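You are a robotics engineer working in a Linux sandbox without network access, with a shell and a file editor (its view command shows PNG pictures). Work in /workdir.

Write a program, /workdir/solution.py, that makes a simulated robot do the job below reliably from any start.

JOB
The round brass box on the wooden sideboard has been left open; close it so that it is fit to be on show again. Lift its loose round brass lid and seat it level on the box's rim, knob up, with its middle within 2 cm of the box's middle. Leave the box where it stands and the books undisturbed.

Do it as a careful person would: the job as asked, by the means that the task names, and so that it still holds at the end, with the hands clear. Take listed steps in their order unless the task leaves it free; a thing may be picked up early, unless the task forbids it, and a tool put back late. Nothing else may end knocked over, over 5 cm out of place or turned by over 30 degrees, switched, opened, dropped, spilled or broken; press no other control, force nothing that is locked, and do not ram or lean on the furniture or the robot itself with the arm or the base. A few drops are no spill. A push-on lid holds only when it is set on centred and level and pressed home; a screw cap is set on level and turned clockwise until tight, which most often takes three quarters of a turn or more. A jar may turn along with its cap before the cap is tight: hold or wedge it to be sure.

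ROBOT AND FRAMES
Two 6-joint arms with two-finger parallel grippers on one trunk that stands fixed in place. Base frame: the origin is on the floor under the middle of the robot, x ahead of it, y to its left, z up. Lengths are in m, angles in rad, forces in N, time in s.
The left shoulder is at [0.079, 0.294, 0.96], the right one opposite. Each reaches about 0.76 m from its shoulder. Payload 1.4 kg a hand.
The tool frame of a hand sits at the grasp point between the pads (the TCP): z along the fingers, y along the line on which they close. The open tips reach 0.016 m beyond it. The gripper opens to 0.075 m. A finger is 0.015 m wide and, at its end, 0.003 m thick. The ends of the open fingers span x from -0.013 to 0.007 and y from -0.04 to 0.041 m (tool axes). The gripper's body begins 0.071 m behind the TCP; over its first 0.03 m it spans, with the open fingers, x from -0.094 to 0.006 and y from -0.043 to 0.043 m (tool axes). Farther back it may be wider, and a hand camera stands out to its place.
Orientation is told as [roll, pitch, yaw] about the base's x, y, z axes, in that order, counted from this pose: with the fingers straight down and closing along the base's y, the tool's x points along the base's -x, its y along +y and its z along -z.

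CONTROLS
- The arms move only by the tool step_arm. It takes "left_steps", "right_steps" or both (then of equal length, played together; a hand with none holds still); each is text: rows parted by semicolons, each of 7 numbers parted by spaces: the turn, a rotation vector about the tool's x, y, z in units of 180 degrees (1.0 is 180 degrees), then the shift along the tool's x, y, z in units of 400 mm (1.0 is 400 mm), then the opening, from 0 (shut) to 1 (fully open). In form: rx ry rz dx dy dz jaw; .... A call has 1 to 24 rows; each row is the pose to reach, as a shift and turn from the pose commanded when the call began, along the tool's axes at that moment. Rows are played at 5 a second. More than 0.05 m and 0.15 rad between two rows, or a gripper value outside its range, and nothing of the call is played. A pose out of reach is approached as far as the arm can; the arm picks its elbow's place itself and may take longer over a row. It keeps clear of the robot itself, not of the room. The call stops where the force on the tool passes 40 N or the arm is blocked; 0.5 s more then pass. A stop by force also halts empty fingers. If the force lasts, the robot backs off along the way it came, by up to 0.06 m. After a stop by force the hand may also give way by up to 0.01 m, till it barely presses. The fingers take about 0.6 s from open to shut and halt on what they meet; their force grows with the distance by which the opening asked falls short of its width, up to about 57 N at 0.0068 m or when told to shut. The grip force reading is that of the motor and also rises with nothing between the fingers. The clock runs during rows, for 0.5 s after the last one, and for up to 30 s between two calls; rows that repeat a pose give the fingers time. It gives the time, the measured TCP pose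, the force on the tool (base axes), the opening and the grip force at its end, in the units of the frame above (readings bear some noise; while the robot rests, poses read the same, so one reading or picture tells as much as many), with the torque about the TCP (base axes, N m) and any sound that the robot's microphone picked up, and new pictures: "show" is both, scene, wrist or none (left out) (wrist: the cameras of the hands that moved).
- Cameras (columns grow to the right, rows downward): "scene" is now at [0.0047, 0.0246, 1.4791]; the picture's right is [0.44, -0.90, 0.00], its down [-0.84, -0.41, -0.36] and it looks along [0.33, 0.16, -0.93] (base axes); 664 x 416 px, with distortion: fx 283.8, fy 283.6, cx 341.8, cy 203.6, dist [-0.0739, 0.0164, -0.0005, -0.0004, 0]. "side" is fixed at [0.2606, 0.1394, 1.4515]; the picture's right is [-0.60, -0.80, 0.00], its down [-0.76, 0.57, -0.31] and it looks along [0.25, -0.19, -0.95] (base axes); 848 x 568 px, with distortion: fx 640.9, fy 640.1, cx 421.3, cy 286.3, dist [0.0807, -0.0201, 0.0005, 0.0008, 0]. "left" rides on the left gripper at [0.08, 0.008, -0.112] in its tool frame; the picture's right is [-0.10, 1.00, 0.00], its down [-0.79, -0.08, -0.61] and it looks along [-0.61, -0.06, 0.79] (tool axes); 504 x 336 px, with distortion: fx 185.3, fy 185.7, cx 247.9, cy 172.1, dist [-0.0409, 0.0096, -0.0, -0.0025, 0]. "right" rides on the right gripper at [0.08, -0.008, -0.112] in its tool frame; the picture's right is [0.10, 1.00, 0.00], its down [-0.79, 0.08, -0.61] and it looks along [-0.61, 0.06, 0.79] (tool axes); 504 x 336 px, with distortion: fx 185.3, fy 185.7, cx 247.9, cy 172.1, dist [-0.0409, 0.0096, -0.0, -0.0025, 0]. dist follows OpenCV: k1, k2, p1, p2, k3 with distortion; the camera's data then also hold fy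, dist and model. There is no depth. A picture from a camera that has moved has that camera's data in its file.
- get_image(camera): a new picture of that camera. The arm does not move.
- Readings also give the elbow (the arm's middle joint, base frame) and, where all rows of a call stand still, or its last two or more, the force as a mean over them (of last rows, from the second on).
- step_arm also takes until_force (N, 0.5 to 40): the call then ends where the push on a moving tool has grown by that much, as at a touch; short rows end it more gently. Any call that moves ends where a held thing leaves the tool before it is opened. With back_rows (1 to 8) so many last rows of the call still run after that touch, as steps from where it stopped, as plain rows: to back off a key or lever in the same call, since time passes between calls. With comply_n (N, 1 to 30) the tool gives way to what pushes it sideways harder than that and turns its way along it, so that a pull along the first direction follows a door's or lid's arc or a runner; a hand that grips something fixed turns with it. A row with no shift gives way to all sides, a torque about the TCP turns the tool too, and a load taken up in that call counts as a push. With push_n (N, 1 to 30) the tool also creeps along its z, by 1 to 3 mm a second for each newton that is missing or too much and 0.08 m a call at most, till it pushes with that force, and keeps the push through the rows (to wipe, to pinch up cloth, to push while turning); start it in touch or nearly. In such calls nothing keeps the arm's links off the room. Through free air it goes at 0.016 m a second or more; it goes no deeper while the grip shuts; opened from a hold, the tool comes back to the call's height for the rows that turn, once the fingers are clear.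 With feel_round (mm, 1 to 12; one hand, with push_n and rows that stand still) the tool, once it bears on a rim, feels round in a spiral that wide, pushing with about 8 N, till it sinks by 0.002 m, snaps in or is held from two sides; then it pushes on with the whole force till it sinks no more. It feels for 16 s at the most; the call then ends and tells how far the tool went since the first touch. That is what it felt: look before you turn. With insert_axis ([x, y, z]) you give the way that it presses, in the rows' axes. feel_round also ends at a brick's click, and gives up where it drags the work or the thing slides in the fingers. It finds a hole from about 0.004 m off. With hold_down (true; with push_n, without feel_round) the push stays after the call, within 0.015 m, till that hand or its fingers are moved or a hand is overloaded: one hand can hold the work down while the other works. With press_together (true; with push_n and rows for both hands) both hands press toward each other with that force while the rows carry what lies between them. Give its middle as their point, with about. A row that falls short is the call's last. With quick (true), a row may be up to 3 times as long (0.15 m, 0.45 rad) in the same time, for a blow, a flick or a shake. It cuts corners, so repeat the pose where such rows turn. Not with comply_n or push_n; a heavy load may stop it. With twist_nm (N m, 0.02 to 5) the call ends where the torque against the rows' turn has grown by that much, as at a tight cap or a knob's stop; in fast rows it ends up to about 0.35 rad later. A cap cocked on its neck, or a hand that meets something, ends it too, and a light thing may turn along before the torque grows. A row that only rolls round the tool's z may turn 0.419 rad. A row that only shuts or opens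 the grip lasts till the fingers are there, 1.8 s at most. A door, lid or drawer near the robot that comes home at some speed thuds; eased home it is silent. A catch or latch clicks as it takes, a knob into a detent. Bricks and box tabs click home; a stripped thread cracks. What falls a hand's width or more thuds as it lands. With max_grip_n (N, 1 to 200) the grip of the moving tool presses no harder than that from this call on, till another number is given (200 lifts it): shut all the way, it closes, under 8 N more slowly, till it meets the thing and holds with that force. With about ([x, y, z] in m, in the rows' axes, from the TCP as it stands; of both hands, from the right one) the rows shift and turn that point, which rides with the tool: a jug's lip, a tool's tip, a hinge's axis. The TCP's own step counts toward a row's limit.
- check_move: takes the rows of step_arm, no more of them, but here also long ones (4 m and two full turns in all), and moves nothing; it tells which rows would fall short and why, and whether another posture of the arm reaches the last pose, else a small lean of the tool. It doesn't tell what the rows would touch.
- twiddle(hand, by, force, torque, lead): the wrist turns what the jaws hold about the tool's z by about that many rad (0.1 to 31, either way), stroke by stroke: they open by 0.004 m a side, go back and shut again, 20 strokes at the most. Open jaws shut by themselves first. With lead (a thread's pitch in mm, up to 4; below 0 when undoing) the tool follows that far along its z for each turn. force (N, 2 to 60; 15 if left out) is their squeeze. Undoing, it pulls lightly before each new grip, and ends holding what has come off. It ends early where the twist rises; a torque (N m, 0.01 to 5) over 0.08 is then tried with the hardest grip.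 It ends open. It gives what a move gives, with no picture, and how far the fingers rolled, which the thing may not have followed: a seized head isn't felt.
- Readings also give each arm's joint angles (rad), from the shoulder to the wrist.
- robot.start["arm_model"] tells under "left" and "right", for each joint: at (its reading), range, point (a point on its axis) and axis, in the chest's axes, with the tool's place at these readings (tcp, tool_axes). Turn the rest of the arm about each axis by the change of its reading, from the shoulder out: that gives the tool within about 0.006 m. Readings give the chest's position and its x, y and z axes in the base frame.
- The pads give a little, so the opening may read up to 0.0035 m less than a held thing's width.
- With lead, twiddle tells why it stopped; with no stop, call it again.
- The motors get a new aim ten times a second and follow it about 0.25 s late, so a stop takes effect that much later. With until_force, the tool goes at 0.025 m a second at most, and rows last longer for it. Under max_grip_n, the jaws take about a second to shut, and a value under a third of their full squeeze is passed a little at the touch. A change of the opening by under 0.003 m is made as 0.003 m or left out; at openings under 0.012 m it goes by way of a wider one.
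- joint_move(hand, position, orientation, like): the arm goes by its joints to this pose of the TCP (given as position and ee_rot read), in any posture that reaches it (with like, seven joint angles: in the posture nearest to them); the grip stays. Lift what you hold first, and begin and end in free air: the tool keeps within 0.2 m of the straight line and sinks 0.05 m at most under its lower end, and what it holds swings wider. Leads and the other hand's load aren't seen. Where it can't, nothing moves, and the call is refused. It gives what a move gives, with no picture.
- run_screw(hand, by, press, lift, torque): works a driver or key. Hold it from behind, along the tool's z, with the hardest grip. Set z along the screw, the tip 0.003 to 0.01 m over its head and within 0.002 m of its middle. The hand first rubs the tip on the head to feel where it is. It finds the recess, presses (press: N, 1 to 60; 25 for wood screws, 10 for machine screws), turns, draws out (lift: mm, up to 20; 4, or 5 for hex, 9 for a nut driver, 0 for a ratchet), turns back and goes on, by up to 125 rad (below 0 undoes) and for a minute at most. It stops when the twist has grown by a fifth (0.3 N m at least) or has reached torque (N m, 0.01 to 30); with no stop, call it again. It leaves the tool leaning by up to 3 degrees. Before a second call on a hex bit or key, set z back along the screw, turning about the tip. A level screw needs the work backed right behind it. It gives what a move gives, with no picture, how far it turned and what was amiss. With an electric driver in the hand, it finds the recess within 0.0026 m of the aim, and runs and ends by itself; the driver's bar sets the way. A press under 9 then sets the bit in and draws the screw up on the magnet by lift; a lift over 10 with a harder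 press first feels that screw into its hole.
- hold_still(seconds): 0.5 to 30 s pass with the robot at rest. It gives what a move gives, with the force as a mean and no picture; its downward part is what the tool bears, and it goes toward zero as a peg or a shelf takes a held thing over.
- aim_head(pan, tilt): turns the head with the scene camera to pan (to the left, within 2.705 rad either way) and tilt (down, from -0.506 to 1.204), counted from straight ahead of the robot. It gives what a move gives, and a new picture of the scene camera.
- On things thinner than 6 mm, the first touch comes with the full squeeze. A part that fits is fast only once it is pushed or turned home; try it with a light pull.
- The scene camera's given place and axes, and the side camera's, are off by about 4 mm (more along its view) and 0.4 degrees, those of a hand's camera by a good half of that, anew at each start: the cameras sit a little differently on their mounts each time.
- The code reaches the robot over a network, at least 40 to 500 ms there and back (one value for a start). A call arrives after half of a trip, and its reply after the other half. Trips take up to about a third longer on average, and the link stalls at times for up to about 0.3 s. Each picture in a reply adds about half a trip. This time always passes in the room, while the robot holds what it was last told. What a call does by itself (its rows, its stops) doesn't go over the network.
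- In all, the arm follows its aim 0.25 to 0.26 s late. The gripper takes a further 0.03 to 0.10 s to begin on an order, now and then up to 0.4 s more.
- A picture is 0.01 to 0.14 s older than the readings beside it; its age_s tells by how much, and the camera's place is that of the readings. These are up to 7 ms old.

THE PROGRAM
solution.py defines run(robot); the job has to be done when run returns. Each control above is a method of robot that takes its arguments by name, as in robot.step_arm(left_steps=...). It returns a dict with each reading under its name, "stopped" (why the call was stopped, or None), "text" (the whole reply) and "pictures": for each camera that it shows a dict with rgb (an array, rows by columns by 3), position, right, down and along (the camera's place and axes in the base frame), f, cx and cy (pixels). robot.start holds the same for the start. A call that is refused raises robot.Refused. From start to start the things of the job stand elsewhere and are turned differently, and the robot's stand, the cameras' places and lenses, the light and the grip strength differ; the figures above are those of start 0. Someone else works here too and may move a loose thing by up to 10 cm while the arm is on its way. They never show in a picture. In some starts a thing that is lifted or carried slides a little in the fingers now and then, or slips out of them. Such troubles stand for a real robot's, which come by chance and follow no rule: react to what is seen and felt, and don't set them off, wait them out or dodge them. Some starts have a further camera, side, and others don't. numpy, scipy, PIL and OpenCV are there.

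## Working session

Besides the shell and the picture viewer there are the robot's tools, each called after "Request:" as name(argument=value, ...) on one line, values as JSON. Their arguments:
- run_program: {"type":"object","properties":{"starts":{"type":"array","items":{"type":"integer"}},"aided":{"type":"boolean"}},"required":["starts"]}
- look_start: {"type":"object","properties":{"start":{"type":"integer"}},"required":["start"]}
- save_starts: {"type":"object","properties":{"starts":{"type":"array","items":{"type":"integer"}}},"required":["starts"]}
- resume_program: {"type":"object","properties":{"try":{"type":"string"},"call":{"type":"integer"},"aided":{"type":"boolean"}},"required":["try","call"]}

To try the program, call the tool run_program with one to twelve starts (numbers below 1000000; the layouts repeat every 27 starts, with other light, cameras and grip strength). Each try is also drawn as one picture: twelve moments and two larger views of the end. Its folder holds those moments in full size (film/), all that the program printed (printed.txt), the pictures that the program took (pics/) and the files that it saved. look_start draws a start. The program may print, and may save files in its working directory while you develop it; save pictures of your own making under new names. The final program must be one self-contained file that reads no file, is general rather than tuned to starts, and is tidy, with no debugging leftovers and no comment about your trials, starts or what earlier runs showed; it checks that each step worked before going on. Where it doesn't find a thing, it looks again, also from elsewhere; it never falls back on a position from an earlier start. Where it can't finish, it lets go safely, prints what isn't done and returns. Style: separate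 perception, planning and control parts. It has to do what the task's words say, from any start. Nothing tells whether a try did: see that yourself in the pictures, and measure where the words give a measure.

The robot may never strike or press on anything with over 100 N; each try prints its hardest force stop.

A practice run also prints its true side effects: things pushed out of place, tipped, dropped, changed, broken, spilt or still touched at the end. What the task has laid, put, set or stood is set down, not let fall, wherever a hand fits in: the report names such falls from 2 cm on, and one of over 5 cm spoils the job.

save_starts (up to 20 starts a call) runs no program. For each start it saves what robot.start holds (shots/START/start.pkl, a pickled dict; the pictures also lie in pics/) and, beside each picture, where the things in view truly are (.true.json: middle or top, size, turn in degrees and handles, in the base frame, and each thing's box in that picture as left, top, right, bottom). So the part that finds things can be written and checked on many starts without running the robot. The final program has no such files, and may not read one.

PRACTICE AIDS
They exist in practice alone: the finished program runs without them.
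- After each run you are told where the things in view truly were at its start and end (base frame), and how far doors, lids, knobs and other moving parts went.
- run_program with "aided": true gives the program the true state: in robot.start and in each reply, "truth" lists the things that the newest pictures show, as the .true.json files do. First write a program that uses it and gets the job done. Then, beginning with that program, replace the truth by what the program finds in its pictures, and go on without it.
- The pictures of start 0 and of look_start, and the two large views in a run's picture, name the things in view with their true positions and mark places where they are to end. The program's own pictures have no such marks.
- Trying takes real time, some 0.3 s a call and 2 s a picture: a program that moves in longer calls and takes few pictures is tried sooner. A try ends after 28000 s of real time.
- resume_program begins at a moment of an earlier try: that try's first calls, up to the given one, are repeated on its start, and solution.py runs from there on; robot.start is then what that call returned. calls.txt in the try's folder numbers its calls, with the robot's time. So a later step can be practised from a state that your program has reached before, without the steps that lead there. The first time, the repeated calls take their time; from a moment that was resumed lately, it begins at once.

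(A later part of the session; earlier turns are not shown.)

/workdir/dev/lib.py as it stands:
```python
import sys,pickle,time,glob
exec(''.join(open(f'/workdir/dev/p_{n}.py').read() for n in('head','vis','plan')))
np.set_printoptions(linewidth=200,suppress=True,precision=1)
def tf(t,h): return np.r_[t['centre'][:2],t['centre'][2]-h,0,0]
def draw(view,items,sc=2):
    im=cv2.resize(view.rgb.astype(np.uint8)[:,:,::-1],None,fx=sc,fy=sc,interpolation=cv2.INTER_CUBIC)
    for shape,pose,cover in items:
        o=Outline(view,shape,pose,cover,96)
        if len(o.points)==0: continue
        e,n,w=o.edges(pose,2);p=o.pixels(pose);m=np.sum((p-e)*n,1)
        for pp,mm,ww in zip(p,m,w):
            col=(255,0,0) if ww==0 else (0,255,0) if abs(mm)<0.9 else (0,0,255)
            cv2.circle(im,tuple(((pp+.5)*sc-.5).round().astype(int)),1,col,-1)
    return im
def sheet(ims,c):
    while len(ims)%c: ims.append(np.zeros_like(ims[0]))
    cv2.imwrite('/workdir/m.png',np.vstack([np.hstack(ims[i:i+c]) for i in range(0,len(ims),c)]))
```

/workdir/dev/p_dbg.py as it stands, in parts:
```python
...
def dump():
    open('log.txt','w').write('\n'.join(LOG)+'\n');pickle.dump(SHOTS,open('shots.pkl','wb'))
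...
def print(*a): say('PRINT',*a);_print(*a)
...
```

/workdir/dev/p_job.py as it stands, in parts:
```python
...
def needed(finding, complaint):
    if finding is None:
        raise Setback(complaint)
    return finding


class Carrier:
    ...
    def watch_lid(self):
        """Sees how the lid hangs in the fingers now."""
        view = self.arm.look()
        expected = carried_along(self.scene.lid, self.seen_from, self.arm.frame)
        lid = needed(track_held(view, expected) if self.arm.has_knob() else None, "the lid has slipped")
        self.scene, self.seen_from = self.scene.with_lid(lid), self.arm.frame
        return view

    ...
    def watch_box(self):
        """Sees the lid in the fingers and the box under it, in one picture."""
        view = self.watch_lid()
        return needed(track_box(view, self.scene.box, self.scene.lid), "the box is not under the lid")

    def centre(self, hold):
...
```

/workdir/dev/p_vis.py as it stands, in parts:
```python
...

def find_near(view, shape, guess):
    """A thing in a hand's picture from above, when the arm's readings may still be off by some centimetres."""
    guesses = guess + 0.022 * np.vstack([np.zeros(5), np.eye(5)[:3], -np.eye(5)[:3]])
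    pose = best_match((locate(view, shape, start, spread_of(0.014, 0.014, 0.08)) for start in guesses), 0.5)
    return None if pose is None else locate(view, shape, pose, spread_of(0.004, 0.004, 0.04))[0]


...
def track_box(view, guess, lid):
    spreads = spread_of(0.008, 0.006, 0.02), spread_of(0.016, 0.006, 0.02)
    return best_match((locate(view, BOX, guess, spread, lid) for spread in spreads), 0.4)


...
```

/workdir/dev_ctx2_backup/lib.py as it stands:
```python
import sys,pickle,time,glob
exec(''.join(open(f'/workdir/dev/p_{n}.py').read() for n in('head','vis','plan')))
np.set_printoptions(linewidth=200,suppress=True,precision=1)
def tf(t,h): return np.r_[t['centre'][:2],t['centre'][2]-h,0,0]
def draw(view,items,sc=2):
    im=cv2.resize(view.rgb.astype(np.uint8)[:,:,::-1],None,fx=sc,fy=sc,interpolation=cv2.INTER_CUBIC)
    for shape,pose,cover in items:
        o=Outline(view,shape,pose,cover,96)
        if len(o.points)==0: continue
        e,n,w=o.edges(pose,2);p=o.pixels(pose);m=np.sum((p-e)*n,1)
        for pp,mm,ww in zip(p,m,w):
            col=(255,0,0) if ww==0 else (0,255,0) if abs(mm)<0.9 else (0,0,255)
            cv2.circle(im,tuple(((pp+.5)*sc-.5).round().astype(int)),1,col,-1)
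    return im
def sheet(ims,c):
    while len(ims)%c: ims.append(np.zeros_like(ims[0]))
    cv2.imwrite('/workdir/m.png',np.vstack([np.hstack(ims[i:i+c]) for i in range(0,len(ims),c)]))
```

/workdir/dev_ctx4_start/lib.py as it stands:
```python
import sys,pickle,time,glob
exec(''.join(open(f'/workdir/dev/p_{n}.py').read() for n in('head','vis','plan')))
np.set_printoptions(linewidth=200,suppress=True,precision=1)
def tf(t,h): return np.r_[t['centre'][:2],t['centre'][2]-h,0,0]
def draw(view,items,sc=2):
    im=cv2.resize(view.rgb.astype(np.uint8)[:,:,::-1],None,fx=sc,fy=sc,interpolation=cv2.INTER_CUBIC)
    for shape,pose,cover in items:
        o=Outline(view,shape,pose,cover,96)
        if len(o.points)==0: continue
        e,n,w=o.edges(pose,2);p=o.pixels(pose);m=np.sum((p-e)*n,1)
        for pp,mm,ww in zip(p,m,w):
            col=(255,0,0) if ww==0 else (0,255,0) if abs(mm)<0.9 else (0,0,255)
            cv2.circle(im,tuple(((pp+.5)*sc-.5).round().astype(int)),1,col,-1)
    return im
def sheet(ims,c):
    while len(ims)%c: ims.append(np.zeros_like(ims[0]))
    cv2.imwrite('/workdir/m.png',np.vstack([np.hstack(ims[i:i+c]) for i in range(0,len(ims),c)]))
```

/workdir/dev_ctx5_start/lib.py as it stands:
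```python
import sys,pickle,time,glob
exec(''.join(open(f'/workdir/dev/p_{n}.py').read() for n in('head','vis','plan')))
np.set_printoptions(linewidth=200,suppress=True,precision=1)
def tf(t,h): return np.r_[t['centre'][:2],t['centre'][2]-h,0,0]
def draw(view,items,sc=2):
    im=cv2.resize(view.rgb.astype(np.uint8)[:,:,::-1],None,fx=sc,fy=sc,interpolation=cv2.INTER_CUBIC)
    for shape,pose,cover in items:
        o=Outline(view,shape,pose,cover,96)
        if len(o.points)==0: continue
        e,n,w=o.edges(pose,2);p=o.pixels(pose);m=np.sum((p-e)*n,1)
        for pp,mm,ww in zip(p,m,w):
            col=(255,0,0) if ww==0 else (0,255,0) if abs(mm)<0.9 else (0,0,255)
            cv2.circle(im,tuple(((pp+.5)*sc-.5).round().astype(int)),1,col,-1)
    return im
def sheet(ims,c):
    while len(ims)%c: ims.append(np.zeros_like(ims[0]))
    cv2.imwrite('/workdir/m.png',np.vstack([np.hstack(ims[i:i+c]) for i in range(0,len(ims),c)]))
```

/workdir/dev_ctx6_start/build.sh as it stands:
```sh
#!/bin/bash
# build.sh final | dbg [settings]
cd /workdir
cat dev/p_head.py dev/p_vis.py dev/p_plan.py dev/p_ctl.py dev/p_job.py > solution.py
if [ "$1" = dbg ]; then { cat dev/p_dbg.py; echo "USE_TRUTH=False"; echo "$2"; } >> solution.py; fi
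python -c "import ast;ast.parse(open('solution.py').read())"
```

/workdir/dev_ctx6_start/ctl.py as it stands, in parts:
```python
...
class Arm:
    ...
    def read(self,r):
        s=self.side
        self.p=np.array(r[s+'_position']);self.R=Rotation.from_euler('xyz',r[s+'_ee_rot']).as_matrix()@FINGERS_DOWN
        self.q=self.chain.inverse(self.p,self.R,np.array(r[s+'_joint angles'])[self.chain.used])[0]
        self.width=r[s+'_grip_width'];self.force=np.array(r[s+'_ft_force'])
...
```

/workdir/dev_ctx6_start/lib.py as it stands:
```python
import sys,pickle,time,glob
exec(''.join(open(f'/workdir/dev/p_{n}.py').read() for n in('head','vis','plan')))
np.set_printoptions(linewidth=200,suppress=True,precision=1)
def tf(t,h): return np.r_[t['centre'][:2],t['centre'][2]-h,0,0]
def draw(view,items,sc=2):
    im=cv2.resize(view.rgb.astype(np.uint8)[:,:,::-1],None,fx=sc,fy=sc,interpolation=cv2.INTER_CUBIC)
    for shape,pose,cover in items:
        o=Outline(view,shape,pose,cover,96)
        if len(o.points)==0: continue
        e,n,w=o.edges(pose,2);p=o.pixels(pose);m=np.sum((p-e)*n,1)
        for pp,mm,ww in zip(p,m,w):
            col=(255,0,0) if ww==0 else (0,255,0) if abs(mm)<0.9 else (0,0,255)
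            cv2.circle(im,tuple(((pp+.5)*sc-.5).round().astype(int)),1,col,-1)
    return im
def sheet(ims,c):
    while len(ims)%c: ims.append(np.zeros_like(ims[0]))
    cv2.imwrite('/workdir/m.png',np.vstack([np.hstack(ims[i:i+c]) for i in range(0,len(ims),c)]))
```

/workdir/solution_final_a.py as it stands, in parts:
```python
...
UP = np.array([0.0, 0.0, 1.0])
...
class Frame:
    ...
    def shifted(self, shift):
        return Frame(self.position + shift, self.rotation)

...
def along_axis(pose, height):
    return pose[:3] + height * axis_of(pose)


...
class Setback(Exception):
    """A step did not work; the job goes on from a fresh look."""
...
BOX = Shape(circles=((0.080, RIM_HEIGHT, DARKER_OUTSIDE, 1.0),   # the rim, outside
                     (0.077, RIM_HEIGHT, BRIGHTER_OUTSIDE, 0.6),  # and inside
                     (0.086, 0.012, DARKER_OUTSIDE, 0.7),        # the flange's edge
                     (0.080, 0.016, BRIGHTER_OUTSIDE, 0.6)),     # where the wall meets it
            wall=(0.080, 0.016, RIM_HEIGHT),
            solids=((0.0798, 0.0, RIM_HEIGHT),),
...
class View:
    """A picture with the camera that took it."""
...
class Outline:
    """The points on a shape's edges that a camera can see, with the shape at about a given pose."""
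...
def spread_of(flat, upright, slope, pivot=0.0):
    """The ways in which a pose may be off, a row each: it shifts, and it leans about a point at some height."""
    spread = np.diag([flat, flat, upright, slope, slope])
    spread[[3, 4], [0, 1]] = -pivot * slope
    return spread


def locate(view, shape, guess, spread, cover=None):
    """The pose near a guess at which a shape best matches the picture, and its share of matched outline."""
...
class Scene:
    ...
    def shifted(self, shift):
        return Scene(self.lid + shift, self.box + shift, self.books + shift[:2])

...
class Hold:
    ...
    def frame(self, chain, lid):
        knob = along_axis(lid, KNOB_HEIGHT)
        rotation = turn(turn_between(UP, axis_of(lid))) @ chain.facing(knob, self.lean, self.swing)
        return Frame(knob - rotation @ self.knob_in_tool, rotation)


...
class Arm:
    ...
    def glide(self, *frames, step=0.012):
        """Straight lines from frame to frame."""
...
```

View /workdir/m.png

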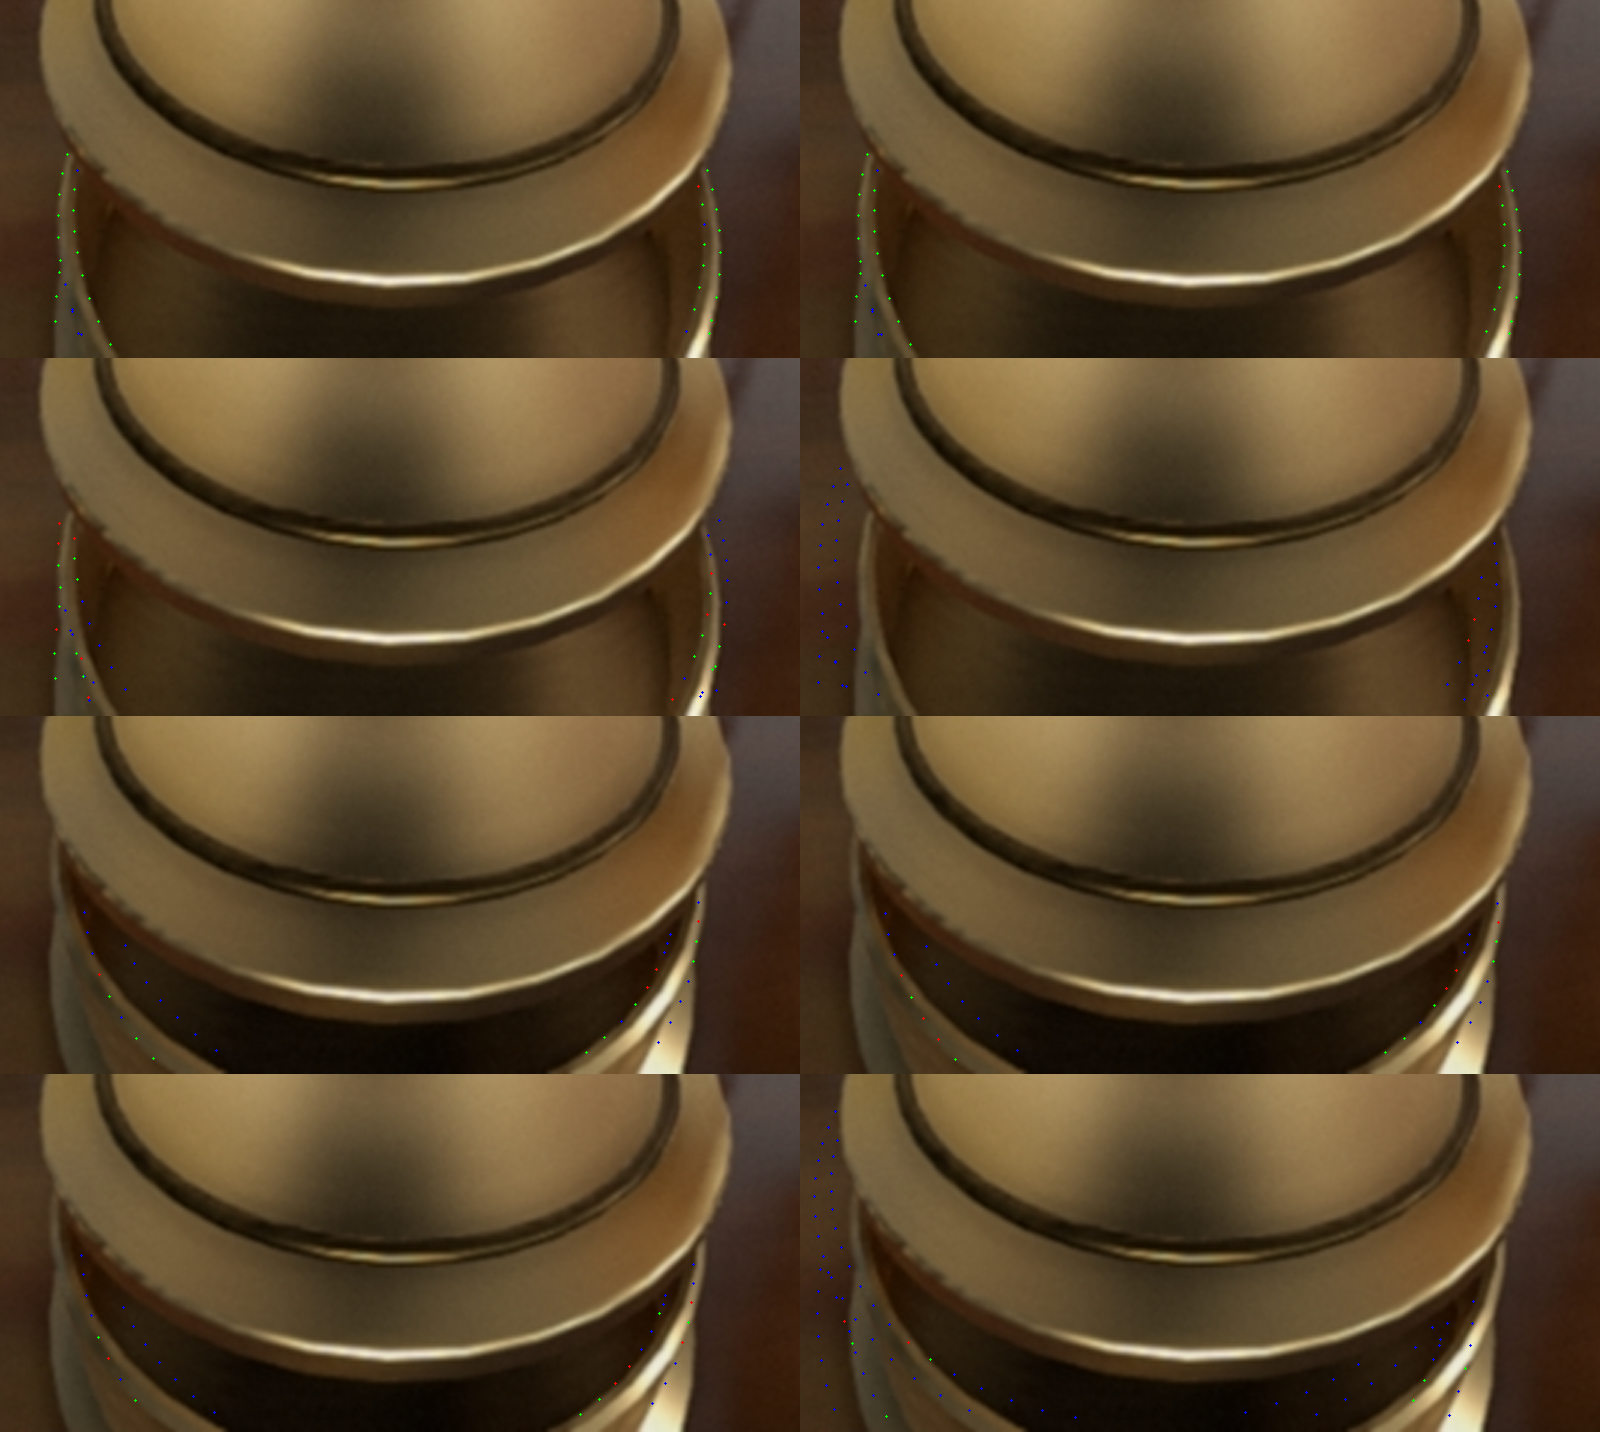

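```bash
cd /workdir; cat > dev/t_tb.py <<'EOF'
from lib import *
half=int(sys.argv[1]);out=[]
A=spread_of(0.008,0.006,0.02);W=spread_of(0.016,0.006,0.02)
for k,d in enumerate(sorted(glob.glob('runs/*/shots.pkl'))):
    if int(d[5:8])<31 or k%2!=half: continue
    S=pickle.load(open(d,'rb'));last=None
    for i,s in enumerate(S):
        if 'watch_box/centre' not in s['tag'] or len(s['fits'])<2:
            if 'is_seen' not in s['tag']: last=None
            continue
        v=View(s['pic']);(_,gl,lid,_),(_,g,p,_)=s['fits'][:2]
        t=(np.array(s['lid']['centre'])-s['box']['centre'])*1e3-[0,0,38]
        base=[locate(v,BOX,g,sp,lid) for sp in (A,W)]
        prev=[locate(v,BOX,last,A,lid)] if last is not None else []
        multi=[locate(v,BOX,g+0.008*e,A,lid) for e in np.vstack([np.eye(5)[:3],-np.eye(5)[:3]])]
        def res(ms):
            q,m=max(ms,key=lambda x:x[1]);lc=along_axis(lid,0.0205)-along_axis(q,0.0605)
            return q,m,np.linalg.norm(lc*1e3-t),len(Outline(v,BOX,q,lid,96).points)
        R=[res(base),res(base+prev),res(base[:1]+multi),res(base[:1]+multi+prev)]
        last=R[1][0]
        out.append((d[5:-10],i,[r[1:] for r in R],(R[3][0]-g)[:3]*1e3,np.degrees(np.arccos(-s['hand'][1][2,2]))))
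pickle.dump(out,open(f'tb{half}.pkl','wb'))
EOF
(python dev/t_tb.py 0 & python dev/t_tb.py 1; wait); python - <<'EOF'
import pickle,numpy as np
np.set_printoptions(linewidth=200,suppress=True,precision=2)
O=pickle.load(open('tb0.pkl','rb'))+pickle.load(open('tb1.pkl','rb'));R=np.array([o[2] for o in O])
print(len(O));print('match pct',np.percentile(R[:,:,0],[0,5,25,50],axis=0));print('err pct',np.percentile(R[:,:,1],[50,90,97,100],axis=0))
for o,r in zip(O,R):
    if r[:,1].max()>4 or r[:,0].min()<0.55: print(o[0],o[1],'lean %.0f'%o[4],*['m%.2f e%.1f n%d |'%tuple(x) for x in r],o[3].round(1))
EOF
```

```text
121
match pct [[0.23 0.47 0.47 0.47]
 [0.56 0.57 0.57 0.6 ]
 [0.65 0.66 0.66 0.66]
 [0.7  0.7  0.72 0.72]]
err pct [[ 1.5   1.48  1.41  1.44]
 [ 2.89  2.95  3.04  3.05]
 [11.73 23.89 24.71 24.71]
 [28.32 28.32 28.32 28.32]]
031_start106 35 lean 66 m0.47 e28.3 n199 | m0.47 e28.3 n199 | m0.47 e28.3 n199 | m0.47 e28.3 n199 | [-9.6  4.3  0.4]
031_start106 36 lean 70 m0.49 e26.3 n157 | m0.49 e26.3 n157 | m0.53 e26.3 n157 | m0.53 e26.3 n157 | [-6.9  1.7  0.5]
031_start106 37 lean 73 m0.52 e2.8 n126 | m0.52 e3.1 n127 | m0.53 e3.1 n127 | m0.53 e3.1 n127 | [-8.6  4.1  0.5]
032_start27 7 lean 31 m0.64 e1.5 n71 | m0.67 e1.5 n70 | m0.69 e22.8 n40 | m0.69 e22.8 n40 | [ -7.1  -5.4 -21.2]
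033_start39 8 lean 41 m0.60 e1.0 n85 | m0.61 e1.2 n84 | m0.65 e25.8 n37 | m0.65 e25.8 n37 | [ -3.4 -10.6 -21.7]
033_start51 14 lean 30 m0.68 e2.1 n87 | m0.69 e2.1 n87 | m0.70 e24.6 n42 | m0.70 e24.6 n42 | [ -3.7   4.  -19.3]
038_start237 7 lean 34 m0.23 e16.4 n32 | m0.56 e1.7 n64 | m0.56 e1.6 n64 | m0.56 e1.6 n64 | [ 3.4 -5.8 -7.7]
031_start15 7 lean 37 m0.57 e1.5 n84 | m0.58 e1.7 n83 | m0.67 e24.8 n37 | m0.67 e24.8 n37 | [ -4.7   0.7 -17.2]
033_start48 8 lean 30 m0.66 e23.4 n42 | m0.66 e23.4 n42 | m0.66 e23.5 n42 | m0.66 e23.5 n42 | [ -5.2   2.6 -16.8]
033_start48 9 lean 32 m0.50 e8.6 n214 | m0.54 e25.6 n52 | m0.70 e1.1 n37 | m0.70 e1.1 n37 | [ 1.9 -1.8  5.4]
033_start48 10 lean 33 m0.63 e1.8 n79 | m0.67 e24.6 n37 | m0.70 e23.3 n39 | m0.70 e23.3 n39 | [ -4.7   3.1 -16.4]
034_start133 13 lean 67 m0.85 e4.2 n98 | m0.85 e4.2 n98 | m0.89 e4.3 n98 | m0.89 e4.3 n98 | [ 0.6  2.  -0.5]
034_start87 22 lean 66 m0.54 e3.3 n126 | m0.54 e3.3 n126 | m0.53 e3.3 n126 | m0.53 e3.3 n126 | [16.6 14.7  2.1]
```

```bash
cd /workdir; cat > dev/t_tb.py <<'EOF'
from lib import *
half=int(sys.argv[1]);out=[]
A=spread_of(0.008,0.006,0.02);W=spread_of(0.016,0.006,0.02);B=spread_of(0.008,0.004,0.02)
for k,d in enumerate(sorted(glob.glob('runs/*/shots.pkl'))):
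    if int(d[5:8])<21 or k%2!=half: continue
    S=pickle.load(open(d,'rb'))
    for i,s in enumerate(S):
        if not ('watch_box/centre' in s['tag'] or 'watch_lid/centre' in s['tag'] or 'watch_lid/seat' in s['tag']) or len(s['fits'])<2 or not s['lid']: continue
        if d[5:-10]=='031_start106' and i in (35,36): continue
        v=View(s['pic']);(_,gl,lid,_),(_,g,p,_)=s['fits'][:2]
        t=(np.array(s['lid']['centre'])-s['box']['centre'])*1e3-[0,0,38]
        C=[locate(v,BOX,g,A,lid),locate(v,BOX,g,W,lid)]+[locate(v,BOX,g+0.008*e,A,lid) for e in np.vstack([np.eye(5)[:3],-np.eye(5)[:3]])]
        rows=[np.r_[m,np.linalg.norm((along_axis(lid,0.0205)-along_axis(q,0.0605))*1e3-t),len(Outline(v,BOX,q,lid,96).points),(q-g)[:3]*1e3] for q,m in C]
        out.append((d[5:-10],i,np.array(rows),np.degrees(np.arccos(-s['hand'][1][2,2]))))
pickle.dump(out,open(f'tb{half}.pkl','wb'))
EOF
(python dev/t_tb.py 0 & python dev/t_tb.py 1; wait); cat > dev/t_tb2.py <<'EOF'
import pickle,numpy as np
np.set_printoptions(linewidth=200,suppress=True,precision=2)
O=pickle.load(open('tb0.pkl','rb'))+pickle.load(open('tb1.pkl','rb'));R=np.array([o[2] for o in O])
good=R[R[:,:,1]<4.5];bad=R[(R[:,:,1]>=4.5)&(R[:,:,0]>0.4)]
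print(len(O),'good dz pct',np.percentile(good[:,5],[0,1,10,50,90,99,100]),'flat',np.percentile(np.hypot(good[:,3],good[:,4]),[50,90,100]))
print('share of starts that land right',(R[:,:,1]<4.5).mean(0), 'fewest right',np.sort((R[:,:,1]<4.5).sum(1))[:12])
print('wrong candidates with m>.4');seen=set()
for o,r in zip(O,R):
    for x in r:
        key=(o[0],o[1],round(x[1]/3))
        if x[1]>=4.5 and x[0]>0.4 and key not in seen: seen.add(key);print(' ',o[0],o[1],'lean %.0f'%o[3],x,'best right m',r[r[:,1]<4.5][:,0].max(initial=0).round(2))
EOF
python dev/t_tb2.py
```

```text
133 good dz pct [-10.35  -7.47  -2.66   0.73   4.39   6.62   6.98] flat [ 5.12 18.48 22.87]
share of starts that land right [0.95 0.98 0.92 0.86 0.84 0.86 0.95 0.89] fewest right [3 3 3 4 4 4 4 5 5 5 5 5]
wrong candidates with m>.4
  032_start27 7 lean 31 [  0.51  19.73 233.     0.81  -2.55  19.41] best right m 0.64
  032_start27 7 lean 31 [  0.69  22.8   40.    -7.11  -5.38 -21.17] best right m 0.64
  032_start27 8 lean 31 [  0.45  24.65 231.     3.44  -2.14  25.11] best right m 0.75
  032_start30 7 lean 50 [ 0.42 16.89 43.    4.69  5.12  8.35] best right m 0.65
  032_start30 8 lean 50 [ 0.41 17.6  98.   -6.27  5.17 14.54] best right m 0.62
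  032_start30 9 lean 50 [ 0.4  14.45 43.    1.02  4.24  9.29] best right m 0.62
  033_start39 7 lean 41 [  0.54  25.63  35.    -3.35 -11.03 -22.31] best right m 0.68
  033_start39 8 lean 41 [  0.65  25.84  37.    -3.43 -10.56 -21.67] best right m 0.61
  033_start44 8 lean 38 [  0.51  17.63 127.     1.96   2.26  17.8 ] best right m 0.61
  033_start51 11 lean 30 [  0.62  22.51  41.    -5.21   1.8  -17.83] best right m 0.7
  033_start51 13 lean 28 [  0.45  16.02 238.    -3.62   2.41  14.8 ] best right m 1.0
  033_start51 14 lean 30 [  0.63  22.54  45.    -3.55   4.02 -16.93] best right m 0.69
  038_start237 6 lean 36 [ 0.57  6.87 44.    5.49 -5.1  -2.84] best right m 0.72
  038_start237 7 lean 34 [  0.48  25.22 127.     6.    -2.2   15.78] best right m 0.56
  031_start15 7 lean 37 [  0.67  24.85  37.    -4.68   0.73 -17.17] best right m 0.58
  031_start15 8 lean 37 [  0.46  21.7   38.    -3.22   0.88 -13.43] best right m 0.63
  031_start4 7 lean 43 [  0.41  22.73 172.     1.77   0.62  17.6 ] best right m 0.6
  032_start28 6 lean 36 [  0.45  24.83  35.    -2.94   0.91 -17.01] best right m 0.74
  032_start28 7 lean 35 [  0.59  24.2   38.    -2.92   1.   -15.96] best right m 0.68
  032_start36 25 lean 37 [ 0.48  6.22 53.    3.01 -4.23  0.79] best right m 0.65
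  032_start36 26 lean 37 [  0.5   26.25 219.     3.49  -4.15  21.41] best right m 0.73
  032_start36 27 lean 37 [  0.49  19.33 117.     0.82  -1.9   14.14] best right m 0.75
  032_start36 27 lean 37 [  0.5   19.99 134.     0.47  -2.69  14.83] best right m 0.75
  032_start36 28 lean 37 [  0.49  19.14 215.     0.56  -4.48  15.92] best right m 0.74
  032_start36 29 lean 36 [  0.49  16.37  40.    -7.48  -9.33 -15.98] best right m 0.72
  033_start48 7 lean 31 [  0.56  20.98  36.    -5.04   2.71 -14.68] best right m 0.69
  033_start48 7 lean 31 [  0.55  22.85  34.    -5.35   2.9  -16.66] best right m 0.69
  033_start48 8 lean 30 [  0.66  23.43  42.    -5.08   2.58 -16.73] best right m 0.64
  033_start48 9 lean 32 [  0.5    8.59 214.     1.15  -0.19  12.66] best right m 0.7
  033_start48 9 lean 32 [  0.57  25.14  52.    -5.07   3.84 -18.68] best right m 0.7
  033_start48 10 lean 33 [  0.7   23.34  39.    -4.71   3.14 -16.38] best right m 0.64
  033_start48 11 lean 33 [  0.56  23.32  35.    -4.78   3.26 -17.06] best right m 0.68
  034_start133 16 lean 66 [ 0.45  8.   74.   -2.57  5.22  8.16] best right m 0.74
  034_start87 22 lean 66 [  0.4   19.98 114.     7.33  -0.81   7.08] best right m 0.54
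```

```bash
cd /workdir; python - <<'EOF'
def sub(f,a,b):
    s=open(f).read(); assert s.count(a)==1,(f,a,s.count(a)); open(f,'w').write(s.replace(a,b))
sub('dev/p_vis.py','''def find_near(view, shape, guess):
    """A thing in a hand's picture from above, when the arm's readings may still be off by some centimetres."""
    guesses = guess + 0.022 * np.vstack([np.zeros(5), np.eye(5)[:3], -np.eye(5)[:3]])
    pose = best_match((locate(view, shape, start, spread_of(0.014, 0.014, 0.08)) for start in guesses), 0.5)
''','''def around(pose, step):
    """A pose and its six neighbours."""
    return pose + step * np.vstack([np.zeros(5), np.eye(5)[:3], -np.eye(5)[:3]])


def find_near(view, shape, guess):
    """A thing in a hand's picture from above, when the arm's readings may still be off by some centimetres."""
    spread = spread_of(0.014, 0.014, 0.08)
    pose = best_match((locate(view, shape, start, spread) for start in around(guess, 0.022)), 0.5)
''')
sub('dev/p_vis.py','''    spreads = spread_of(0.008, 0.006, 0.02), spread_of(0.016, 0.006, 0.02)
    return best_match((locate(view, BOX, guess, spread, lid) for spread in spreads), 0.4)
''','''    """The box under the carried lid. Its flange can pass for its rim, so a match at an unlikely height counts less."""
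    found = (locate(view, BOX, start, spread_of(0.012, 0.006, 0.02), lid) for start in around(guess, 0.008))
    return best_match(((pose, match - 30 * max(abs(pose[2] - guess[2]) - 0.008, 0)) for pose, match in found), 0.4)
''')
sub('dev/p_job.py','''        """Sees the lid in the fingers and the box under it, in one picture."""
        view = self.watch_lid()
        return needed(track_box(view, self.scene.box, self.scene.lid), "the box is not under the lid")
''','''        """Sees the lid in the fingers and the box under it in one picture, if need be from a little higher up."""
        for _ in range(3):
            view = self.watch_lid()
            box = track_box(view, self.scene.box, self.scene.lid)
            if box is not None:
                return box
            self.arm.glide(self.arm.frame.shifted(0.008 * UP))
        raise Setback("the box is not under the lid")
''')
EOF
cat > dev/t_tb3.py <<'EOF'
from lib import *
half=int(sys.argv[1]);E=[];T=[]
_bm=best_match;M=[0]
def best_match(ms,l):
    ms=list(ms);M[0]=max(m[1] for m in ms);return _bm(ms,l)
for k,d in enumerate(sorted(glob.glob('runs/*/shots.pkl'))):
    if int(d[5:8])<int(sys.argv[2]) or k%2!=half: continue
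    for i,s in enumerate(pickle.load(open(d,'rb'))):
        if not ('watch_box/centre' in s['tag'] or 'watch_lid/centre' in s['tag'] or 'watch_lid/seat' in s['tag']) or len(s['fits'])<2 or not s['lid']: continue
        if d[5:-10]=='031_start106' and i in (35,36): continue
        v=View(s['pic']);(_,gl,lid,_),(_,g,p,_)=s['fits'][:2]
        t=(np.array(s['lid']['centre'])-s['box']['centre'])*1e3-[0,0,38]
        t0=time.process_time();q=track_box(v,g,lid);T.append(time.process_time()-t0)
        e=99 if q is None else np.linalg.norm((along_axis(lid,0.0205)-along_axis(q,0.0605))*1e3-t);E.append((e,M[0]*100))
        if e>3.5 or M[0]<0.55: print(d[5:-10],i,'e%.1f m%.2f'%(e,M[0]))
print(len(E),np.percentile(E,[0,50,90,100],axis=0).T,np.mean(T))
EOF
(python dev/t_tb3.py 0 21 & python dev/t_tb3.py 1 21; wait); dev/build.sh dbg "MOST_ROUNDS=6"
```

```text
021_start19 20 e1.4 m0.00
021_start6 14 e1.2 m0.00
021_start6 15 e1.1 m0.00
021_start6 16 e2.4 m0.00
022_start46 14 e1.6 m0.00
022_start79 7 e3.4 m0.00
031_start15 6 e1.9 m0.00
031_start15 7 e1.8 m0.00
031_start15 8 e1.6 m0.00
031_start4 6 e2.0 m0.00
031_start4 7 e0.4 m0.00
031_start4 8 e2.4 m0.00
031_start4 9 e1.1 m0.00
031_start7 12 e0.8 m0.00
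031_start7 13 e0.7 m0.00
032_start28 6 e2.2 m0.00
032_start28 7 e2.1 m0.00
032_start32 10 e1.2 m0.00
032_start32 11 e1.3 m0.00
032_start32 12 e1.0 m0.00
032_start36 25 e1.6 m0.00
032_start36 26 e1.1 m0.00
032_start36 27 e1.7 m0.00
032_start36 28 e1.5 m0.00
032_start36 29 e1.6 m0.00
032_start56 6 e1.1 m0.00
032_start56 7 e0.9 m0.00
033_start40 6 e1.0 m0.00
033_start40 7 e0.9 m0.00
033_start43 11 e1.5 m0.00
033_start43 12 e0.6 m0.00
033_start45 6 e1.4 m0.00
033_start45 7 e1.5 m0.00
033_start45 8 e1.0 m0.00
033_start45 9 e0.7 m0.00
033_start48 6 e2.9 m0.00
033_start48 7 e2.6 m0.00
033_start48 8 e2.0 m0.00
033_start48 9 e0.6 m0.00
033_start48 10 e2.1 m0.00
033_start48 11 e1.8 m0.00
033_start50 13 e0.7 m0.00
033_start50 14 e0.7 m0.00
033_start53 6 e1.4 m0.00
033_start53 7 e1.6 m0.00
033_start53 8 e1.1 m0.00
034_start133 13 e4.2 m0.00
034_start133 14 e2.2 m0.00
034_start133 15 e2.0 m0.00
034_start133 16 e1.5 m0.00
034_start133 17 e1.7 m0.00
034_start160 20 e3.4 m0.00
034_start160 21 e1.4 m0.00
034_start160 22 e2.3 m0.00
034_start160 23 e2.0 m0.00
034_start160 24 e2.4 m0.00
034_start65 12 e1.3 m0.00
034_start65 13 e0.6 m0.00
034_start65 14 e0.7 m0.00
034_start87 17 e0.5 m0.00
034_start87 18 e1.3 m0.00
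034_start87 19 e1.1 m0.00
034_start87 21 e3.0 m0.00
034_start87 22 e3.3 m0.00
034_start87 23 e2.9 m0.00
65 [[0.4 1.5 2.8 4.2]
 [0.  0.  0.  0. ]] 0.4775196428615383
021_start11 14 e0.6 m0.00
021_start11 15 e0.5 m0.00
021_start25 18 e2.7 m0.00
021_start25 19 e2.3 m0.00
022_start33 14 e0.7 m0.00
022_start33 15 e2.0 m0.00
022_start52 16 e3.2 m0.00
022_start52 17 e2.3 m0.00
031_start106 30 e2.9 m0.00
031_start106 31 e1.8 m0.00
031_start106 32 e2.3 m0.00
031_start106 33 e0.9 m0.00
031_start106 37 e3.0 m0.00
031_start106 38 e2.4 m0.00
031_start106 39 e2.4 m0.00
031_start33 13 e0.9 m0.00
031_start33 14 e1.0 m0.00
031_start33 15 e0.3 m0.00
031_start33 16 e0.9 m0.00
031_start60 17 e1.1 m0.00
031_start60 18 e0.8 m0.00
031_start60 19 e0.3 m0.00
032_start27 6 e2.0 m0.00
032_start27 7 e1.6 m0.00
032_start27 8 e1.9 m0.00
032_start30 6 e2.6 m0.00
032_start30 7 e0.9 m0.00
032_start30 8 e0.9 m0.00
032_start30 9 e1.3 m0.00
032_start35 6 e1.0 m0.00
032_start35 7 e0.8 m0.00
032_start37 6 e1.6 m0.00
032_start37 7 e0.7 m0.00
032_start37 8 e0.4 m0.00
033_start39 6 e1.4 m0.00
033_start39 7 e1.4 m0.00
033_start39 8 e1.2 m0.00
033_start41 13 e1.1 m0.00
033_start41 14 e0.7 m0.00
033_start44 6 e1.9 m0.00
033_start44 7 e1.2 m0.00
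033_start44 8 e1.0 m0.00
033_start47 6 e1.7 m0.00
033_start47 7 e1.0 m0.00
033_start47 8 e1.2 m0.00
033_start47 9 e1.5 m0.00
033_start49 6 e2.8 m0.00
033_start49 7 e1.8 m0.00
033_start51 10 e3.0 m0.00
033_start51 11 e2.2 m0.00
033_start51 13 e2.2 m0.00
033_start51 14 e2.3 m0.00
034_start114 13 e1.1 m0.00
034_start114 14 e1.1 m0.00
034_start114 15 e0.4 m0.00
034_start114 16 e1.0 m0.00
034_start141 16 e1.3 m0.00
034_start141 17 e0.4 m0.00
034_start141 18 e1.1 m0.00
034_start187 16 e3.0 m0.00
034_start187 17 e1.3 m0.00
034_start187 18 e1.2 m0.00
034_start73 14 e1.5 m0.00
034_start73 15 e2.2 m0.00
034_start73 16 e1.9 m0.00
034_start73 17 e2.0 m0.00
038_start237 6 e3.0 m0.00
038_start237 7 e1.9 m0.00
68 [[0.3 1.3 2.7 3.2]
 [0.  0.  0.  0. ]] 0.4697194425882354
```

```bash
cd /workdir; python - <<'EOF'
import glob,re,numpy as np,collections
D=collections.defaultdict(list)
for d in sorted(glob.glob('runs/03[1-8]*/log.txt')):
    tag=None
    for l in open(d):
        if l.startswith('LOOK'): tag=l.split()[2];k=l.split()[1];n=0
        m=re.match(r'   (lid|box) m(\S+)',l)
        if m:
            t='inspect' if 'inspect' in tag else 'aim' if 'aim_at' in tag else 'touch' if 'is_seen' in tag else 'held'
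            if t=='inspect' and m[1]=='box' and n: t='under'
            n+=1;D[t,m[1]].append((float(m[2]),d[5:-8]+':'+k))
for k,v in D.items():
    v.sort();print(k,len(v),'median',v[len(v)//2][0],v[:5])
EOF
```

```text
('inspect', 'box') 63 median 0.81 [(0.71, '032_start56:0'), (0.73, '038_start237:0'), (0.75, '031_start106:2'), (0.75, '032_start28:0'), (0.75, '033_start43:0')]
('inspect', 'lid') 99 median 0.83 [(0.68, '034_start73:19'), (0.7, '033_start44:10'), (0.71, '032_start28:9'), (0.71, '032_start37:10'), (0.71, '032_start56:9')]
('aim', 'lid') 177 median 0.81 [(0.51, '034_start160:16'), (0.56, '034_start160:13'), (0.57, '032_start56:4'), (0.57, '034_start73:4'), (0.58, '034_start73:5')]
('held', 'lid') 187 median 0.71 [(0.42, '031_start106:37'), (0.51, '034_start160:22'), (0.51, '034_start87:23'), (0.52, '034_start160:20'), (0.52, '034_start160:24')]
('held', 'box') 120 median 0.71 [(0.47, '031_start106:35'), (0.49, '031_start106:36'), (0.5, '033_start48:9'), (0.52, '031_start106:37'), (0.54, '034_start87:22')]
('touch', 'lid') 37 median 0.68 [(0.48, '031_start60:20'), (0.52, '031_start106:34'), (0.54, '034_start114:17'), (0.54, '034_start87:20'), (0.58, '031_start15:9')]
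('touch', 'box') 37 median 0.81 [(0.45, '031_start106:34'), (0.48, '031_start15:9'), (0.54, '031_start4:10'), (0.56, '032_start35:8'), (0.57, '033_start53:9')]
('under', 'box') 36 median 0.89 [(0.68, '033_start43:6'), (0.78, '034_start160:15'), (0.82, '032_start28:9'), (0.82, '033_start39:10'), (0.83, '031_start4:11')]
```

Request:
run_program(starts=[237,48,51,241,264,270], aided=true)

```text
start 237: the program ran to its end; ended at 98 s after 42 calls; force stops 0; side effects: none; picture: runs/039_start237/film.png
truly, at the start (base frame, m): brass lid middle [0.361, 0.205, 0.58], turned -49.0 degrees; round brass box middle [0.572, 0.006, 0.582], turned -105.0 degrees; Quiet Rooms book middle [0.219, 0.438, 0.601], turned -39.0 degrees; Stone book middle [0.233, 0.438, 0.574], turned -45.0 degrees; Paper book middle [0.184, 0.445, 0.626], turned -48.0 degrees; Ferns book middle [0.18, 0.47, 0.651], turned -43.0 degrees; far top sideboard drawer middle [0.366, 0.285, 0.426], slid to 0.0 (shut 0.0, open 0.3)
truly, at the end (base frame, m): brass lid middle [0.572, 0.005, 0.62], turned -78.0 degrees; round brass box middle [0.572, 0.006, 0.582], turned -105.0 degrees; Ferns book middle [0.18, 0.47, 0.651], turned -43.0 degrees; Paper book middle [0.184, 0.445, 0.626], turned -48.0 degrees; Quiet Rooms book middle [0.219, 0.438, 0.601], turned -39.0 degrees; Stone book middle [0.233, 0.438, 0.574], turned -45.0 degrees; far top sideboard drawer middle [0.366, 0.285, 0.426], slid to 0.0 (shut 0.0, open 0.3)
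truly, parts that move: far top sideboard drawer slides from 0 (shut) to 300 (open) mm: 0 at the start, 0 to 0 on the way, 0 at the end; near top sideboard drawer slides from 0 (shut) to 300 (open) mm: 0 at the start, 0 to 0 on the way, 0 at the end; far middle sideboard drawer slides from 0 (shut) to 300 (open) mm: 0 at the start, 0 to 0 on the way, 0 at the end; near middle sideboard drawer slides from 0 (shut) to 300 (open) mm: 0 at the start, 0 to 0 on the way, 0 at the end
The box is closed.

start 48: the program ran to its end; ended at 79 s after 36 calls; force stops 0; side effects: none; picture: runs/039_start48/film.png
truly, at the start (base frame, m): brass lid middle [0.361, 0.205, 0.58], turned -49.0 degrees; round brass box middle [0.572, 0.006, 0.582], turned -105.0 degrees; Ferns book middle [0.18, 0.47, 0.651], turned -43.0 degrees; Paper book middle [0.184, 0.445, 0.626], turned -48.0 degrees; Quiet Rooms book middle [0.219, 0.438, 0.601], turned -39.0 degrees; Stone book middle [0.233, 0.438, 0.574], turned -45.0 degrees; far top sideboard drawer middle [0.366, 0.284, 0.426], slid to 0.0 (shut 0.0, open 0.3)
truly, at the end (base frame, m): brass lid middle [0.57, 0.008, 0.62], turned -71.0 degrees; round brass box middle [0.572, 0.006, 0.582], turned -105.0 degrees; Ferns book middle [0.18, 0.47, 0.651], turned -43.0 degrees; Paper book middle [0.184, 0.445, 0.626], turned -48.0 degrees; Quiet Rooms book middle [0.219, 0.438, 0.601], turned -39.0 degrees; Stone book middle [0.233, 0.438, 0.574], turned -45.0 degrees; far top sideboard drawer middle [0.366, 0.284, 0.426], slid to 0.0 (shut 0.0, open 0.3)
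truly, parts that move: far top sideboard drawer slides from 0 (shut) to 300 (open) mm: 0 at the start, 0 to 0 on the way, 0 at the end; near top sideboard drawer slides from 0 (shut) to 300 (open) mm: 0 at the start, 0 to 0 on the way, 0 at the end; far middle sideboard drawer slides from 0 (shut) to 300 (open) mm: 0 at the start, 0 to 0 on the way, 0 at the end; near middle sideboard drawer slides from 0 (shut) to 300 (open) mm: 0 at the start, 0 to 0 on the way, 0 at the end
The box is closed.

start 51: the program ran to its end; ended at 104 s after 46 calls; force stops 0; side effects: none; picture: runs/039_start51/film.png
truly, at the start (base frame, m): brass lid middle [0.433, 0.348, 0.58], turned -133.0 degrees; round brass box middle [0.537, 0.119, 0.582], turned 173.0 degrees; Ferns book middle [0.154, 0.497, 0.651], turned -43.0 degrees; Paper book middle [0.157, 0.472, 0.626], turned -48.0 degrees; Quiet Rooms book middle [0.192, 0.465, 0.601], turned -39.0 degrees; Stone book middle [0.207, 0.465, 0.574], turned -45.0 degrees
truly, at the end (base frame, m): brass lid middle [0.534, 0.119, 0.62], turned -153.0 degrees; round brass box middle [0.537, 0.119, 0.582], turned 173.0 degrees; Ferns book middle [0.154, 0.497, 0.651], turned -43.0 degrees; Paper book middle [0.157, 0.472, 0.626], turned -48.0 degrees; Quiet Rooms book middle [0.192, 0.465, 0.601], turned -39.0 degrees; Stone book middle [0.207, 0.465, 0.574], turned -45.0 degrees; far top sideboard drawer middle [0.366, 0.284, 0.426], slid to 0.0 (shut 0.0, open 0.3)
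truly, parts that move: far top sideboard drawer slides from 0 (shut) to 300 (open) mm: 0 at the start, 0 to 0 on the way, 0 at the end; near top sideboard drawer slides from 0 (shut) to 300 (open) mm: 0 at the start, 0 to 0 on the way, 0 at the end; far middle sideboard drawer slides from 0 (shut) to 300 (open) mm: 0 at the start, 0 to 0 on the way, 0 at the end; near middle sideboard drawer slides from 0 (shut) to 300 (open) mm: 0 at the start, 0 to 0 on the way, 0 at the end
Setback: the lid has moved.
The box is closed.

start 241: the program ran to its end; ended at 384 s after 169 calls; force stops 0; side effects: none; picture: runs/039_start241/film.png
truly, at the start (base frame, m): brass lid middle [0.556, 0.154, 0.58], turned -24.0 degrees; round brass box middle [0.709, -0.029, 0.582], turned -62.0 degrees; Paper book middle [0.349, 0.419, 0.626], turned -48.0 degrees; Ferns book middle [0.345, 0.444, 0.651], turned -43.0 degrees; Quiet Rooms book middle [0.384, 0.412, 0.601], turned -39.0 degrees; Stone book middle [0.398, 0.412, 0.574], turned -45.0 degrees; far top sideboard drawer middle [0.401, 0.32, 0.426], slid to 0.0 (shut 0.0, open 0.3)
truly, at the end (base frame, m): brass lid middle [0.707, -0.031, 0.62], turned -59.0 degrees; round brass box middle [0.71, -0.029, 0.582], turned -62.0 degrees; Ferns book middle [0.345, 0.444, 0.651], turned -43.0 degrees; Paper book middle [0.349, 0.419, 0.626], turned -48.0 degrees; Quiet Rooms book middle [0.384, 0.412, 0.601], turned -39.0 degrees; Stone book middle [0.398, 0.412, 0.574], turned -45.0 degrees; far top sideboard drawer middle [0.401, 0.32, 0.426], slid to 0.0 (shut 0.0, open 0.3)
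truly, parts that move: far top sideboard drawer slides from 0 (shut) to 300 (open) mm: 0 at the start, 0 to 0 on the way, 0 at the end; near top sideboard drawer slides from 0 (shut) to 300 (open) mm: 0 at the start, 0 to 0 on the way, 0 at the end; near middle sideboard drawer slides from 0 (shut) to 300 (open) mm: 0 at the start, 0 to 0 on the way, 0 at the end; far middle sideboard drawer slides from 0 (shut) to 300 (open) mm: 0 at the start, 0 to 0 on the way, 0 at the end
Setback: right arm: stopped in row 14 (right hand): the held thing left the tool; the commanded pose is now the measured one.
Setback: left arm: stopped in row 6 (left hand): the held thing left the tool; the commanded pose is now the measured one.
The box is closed.

start 264: the program ran to its end; ended at 80 s after 38 calls; force stops 0; side effects: none; picture: runs/039_start264/film.png
truly, at the start (base frame, m): brass lid middle [0.361, 0.205, 0.58], turned -49.0 degrees; round brass box middle [0.572, 0.006, 0.582], turned -105.0 degrees; Quiet Rooms book middle [0.219, 0.438, 0.601], turned -39.0 degrees; Paper book middle [0.184, 0.445, 0.626], turned -48.0 degrees; Ferns book middle [0.18, 0.47, 0.651], turned -43.0 degrees; Stone book middle [0.233, 0.438, 0.574], turned -45.0 degrees; far top sideboard drawer middle [0.366, 0.285, 0.426], slid to 0.0 (shut 0.0, open 0.3)
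truly, at the end (base frame, m): brass lid middle [0.571, 0.007, 0.62], turned -78.0 degrees; round brass box middle [0.572, 0.006, 0.582], turned -105.0 degrees; Ferns book middle [0.18, 0.47, 0.651], turned -43.0 degrees; Paper book middle [0.184, 0.445, 0.626], turned -48.0 degrees; Quiet Rooms book middle [0.219, 0.438, 0.601], turned -39.0 degrees; Stone book middle [0.233, 0.438, 0.574], turned -45.0 degrees; far top sideboard drawer middle [0.366, 0.285, 0.426], slid to 0.0 (shut 0.0, open 0.3)
truly, parts that move: far top sideboard drawer slides from 0 (shut) to 300 (open) mm: 0 at the start, 0 to 0 on the way, 0 at the end; near top sideboard drawer slides from 0 (shut) to 300 (open) mm: 0 at the start, 0 to 0 on the way, 0 at the end; far middle sideboard drawer slides from 0 (shut) to 300 (open) mm: 0 at the start, 0 to 0 on the way, 0 at the end; near middle sideboard drawer slides from 0 (shut) to 300 (open) mm: 0 at the start, 0 to 0 on the way, 0 at the end
The box is closed.

start 270: the program ran to its end; ended at 83 s after 40 calls; force stops 0; side effects: none; picture: runs/039_start270/film.png
truly, at the start (base frame, m): brass lid middle [0.462, 0.09, 0.58], turned 147.0 degrees; round brass box middle [0.622, -0.093, 0.582], turned 154.0 degrees; Ferns book middle [0.278, 0.373, 0.651], turned -43.0 degrees; Paper book middle [0.282, 0.348, 0.626], turned -48.0 degrees; Quiet Rooms book middle [0.317, 0.341, 0.601], turned -39.0 degrees; Stone book middle [0.331, 0.341, 0.574], turned -45.0 degrees; far top sideboard drawer middle [0.401, 0.249, 0.426], slid to 0.0 (shut 0.0, open 0.3)
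truly, at the end (base frame, m): brass lid middle [0.622, -0.094, 0.62], turned 123.0 degrees; round brass box middle [0.622, -0.093, 0.582], turned 154.0 degrees; Ferns book middle [0.278, 0.373, 0.651], turned -43.0 degrees; Paper book middle [0.282, 0.348, 0.626], turned -48.0 degrees; Quiet Rooms book middle [0.317, 0.341, 0.601], turned -39.0 degrees; Stone book middle [0.331, 0.341, 0.574], turned -45.0 degrees
truly, parts that move: far top sideboard drawer slides from 0 (shut) to 300 (open) mm: 0 at the start, 0 to 0 on the way, 0 at the end; near top sideboard drawer slides from 0 (shut) to 300 (open) mm: 0 at the start, 0 to 0 on the way, 0 at the end; far middle sideboard drawer slides from 0 (shut) to 300 (open) mm: 0 at the start, 0 to 0 on the way, 0 at the end; near middle sideboard drawer slides from 0 (shut) to 300 (open) mm: 0 at the start, 0 to 0 on the way, 0 at the end
The box is closed.
```

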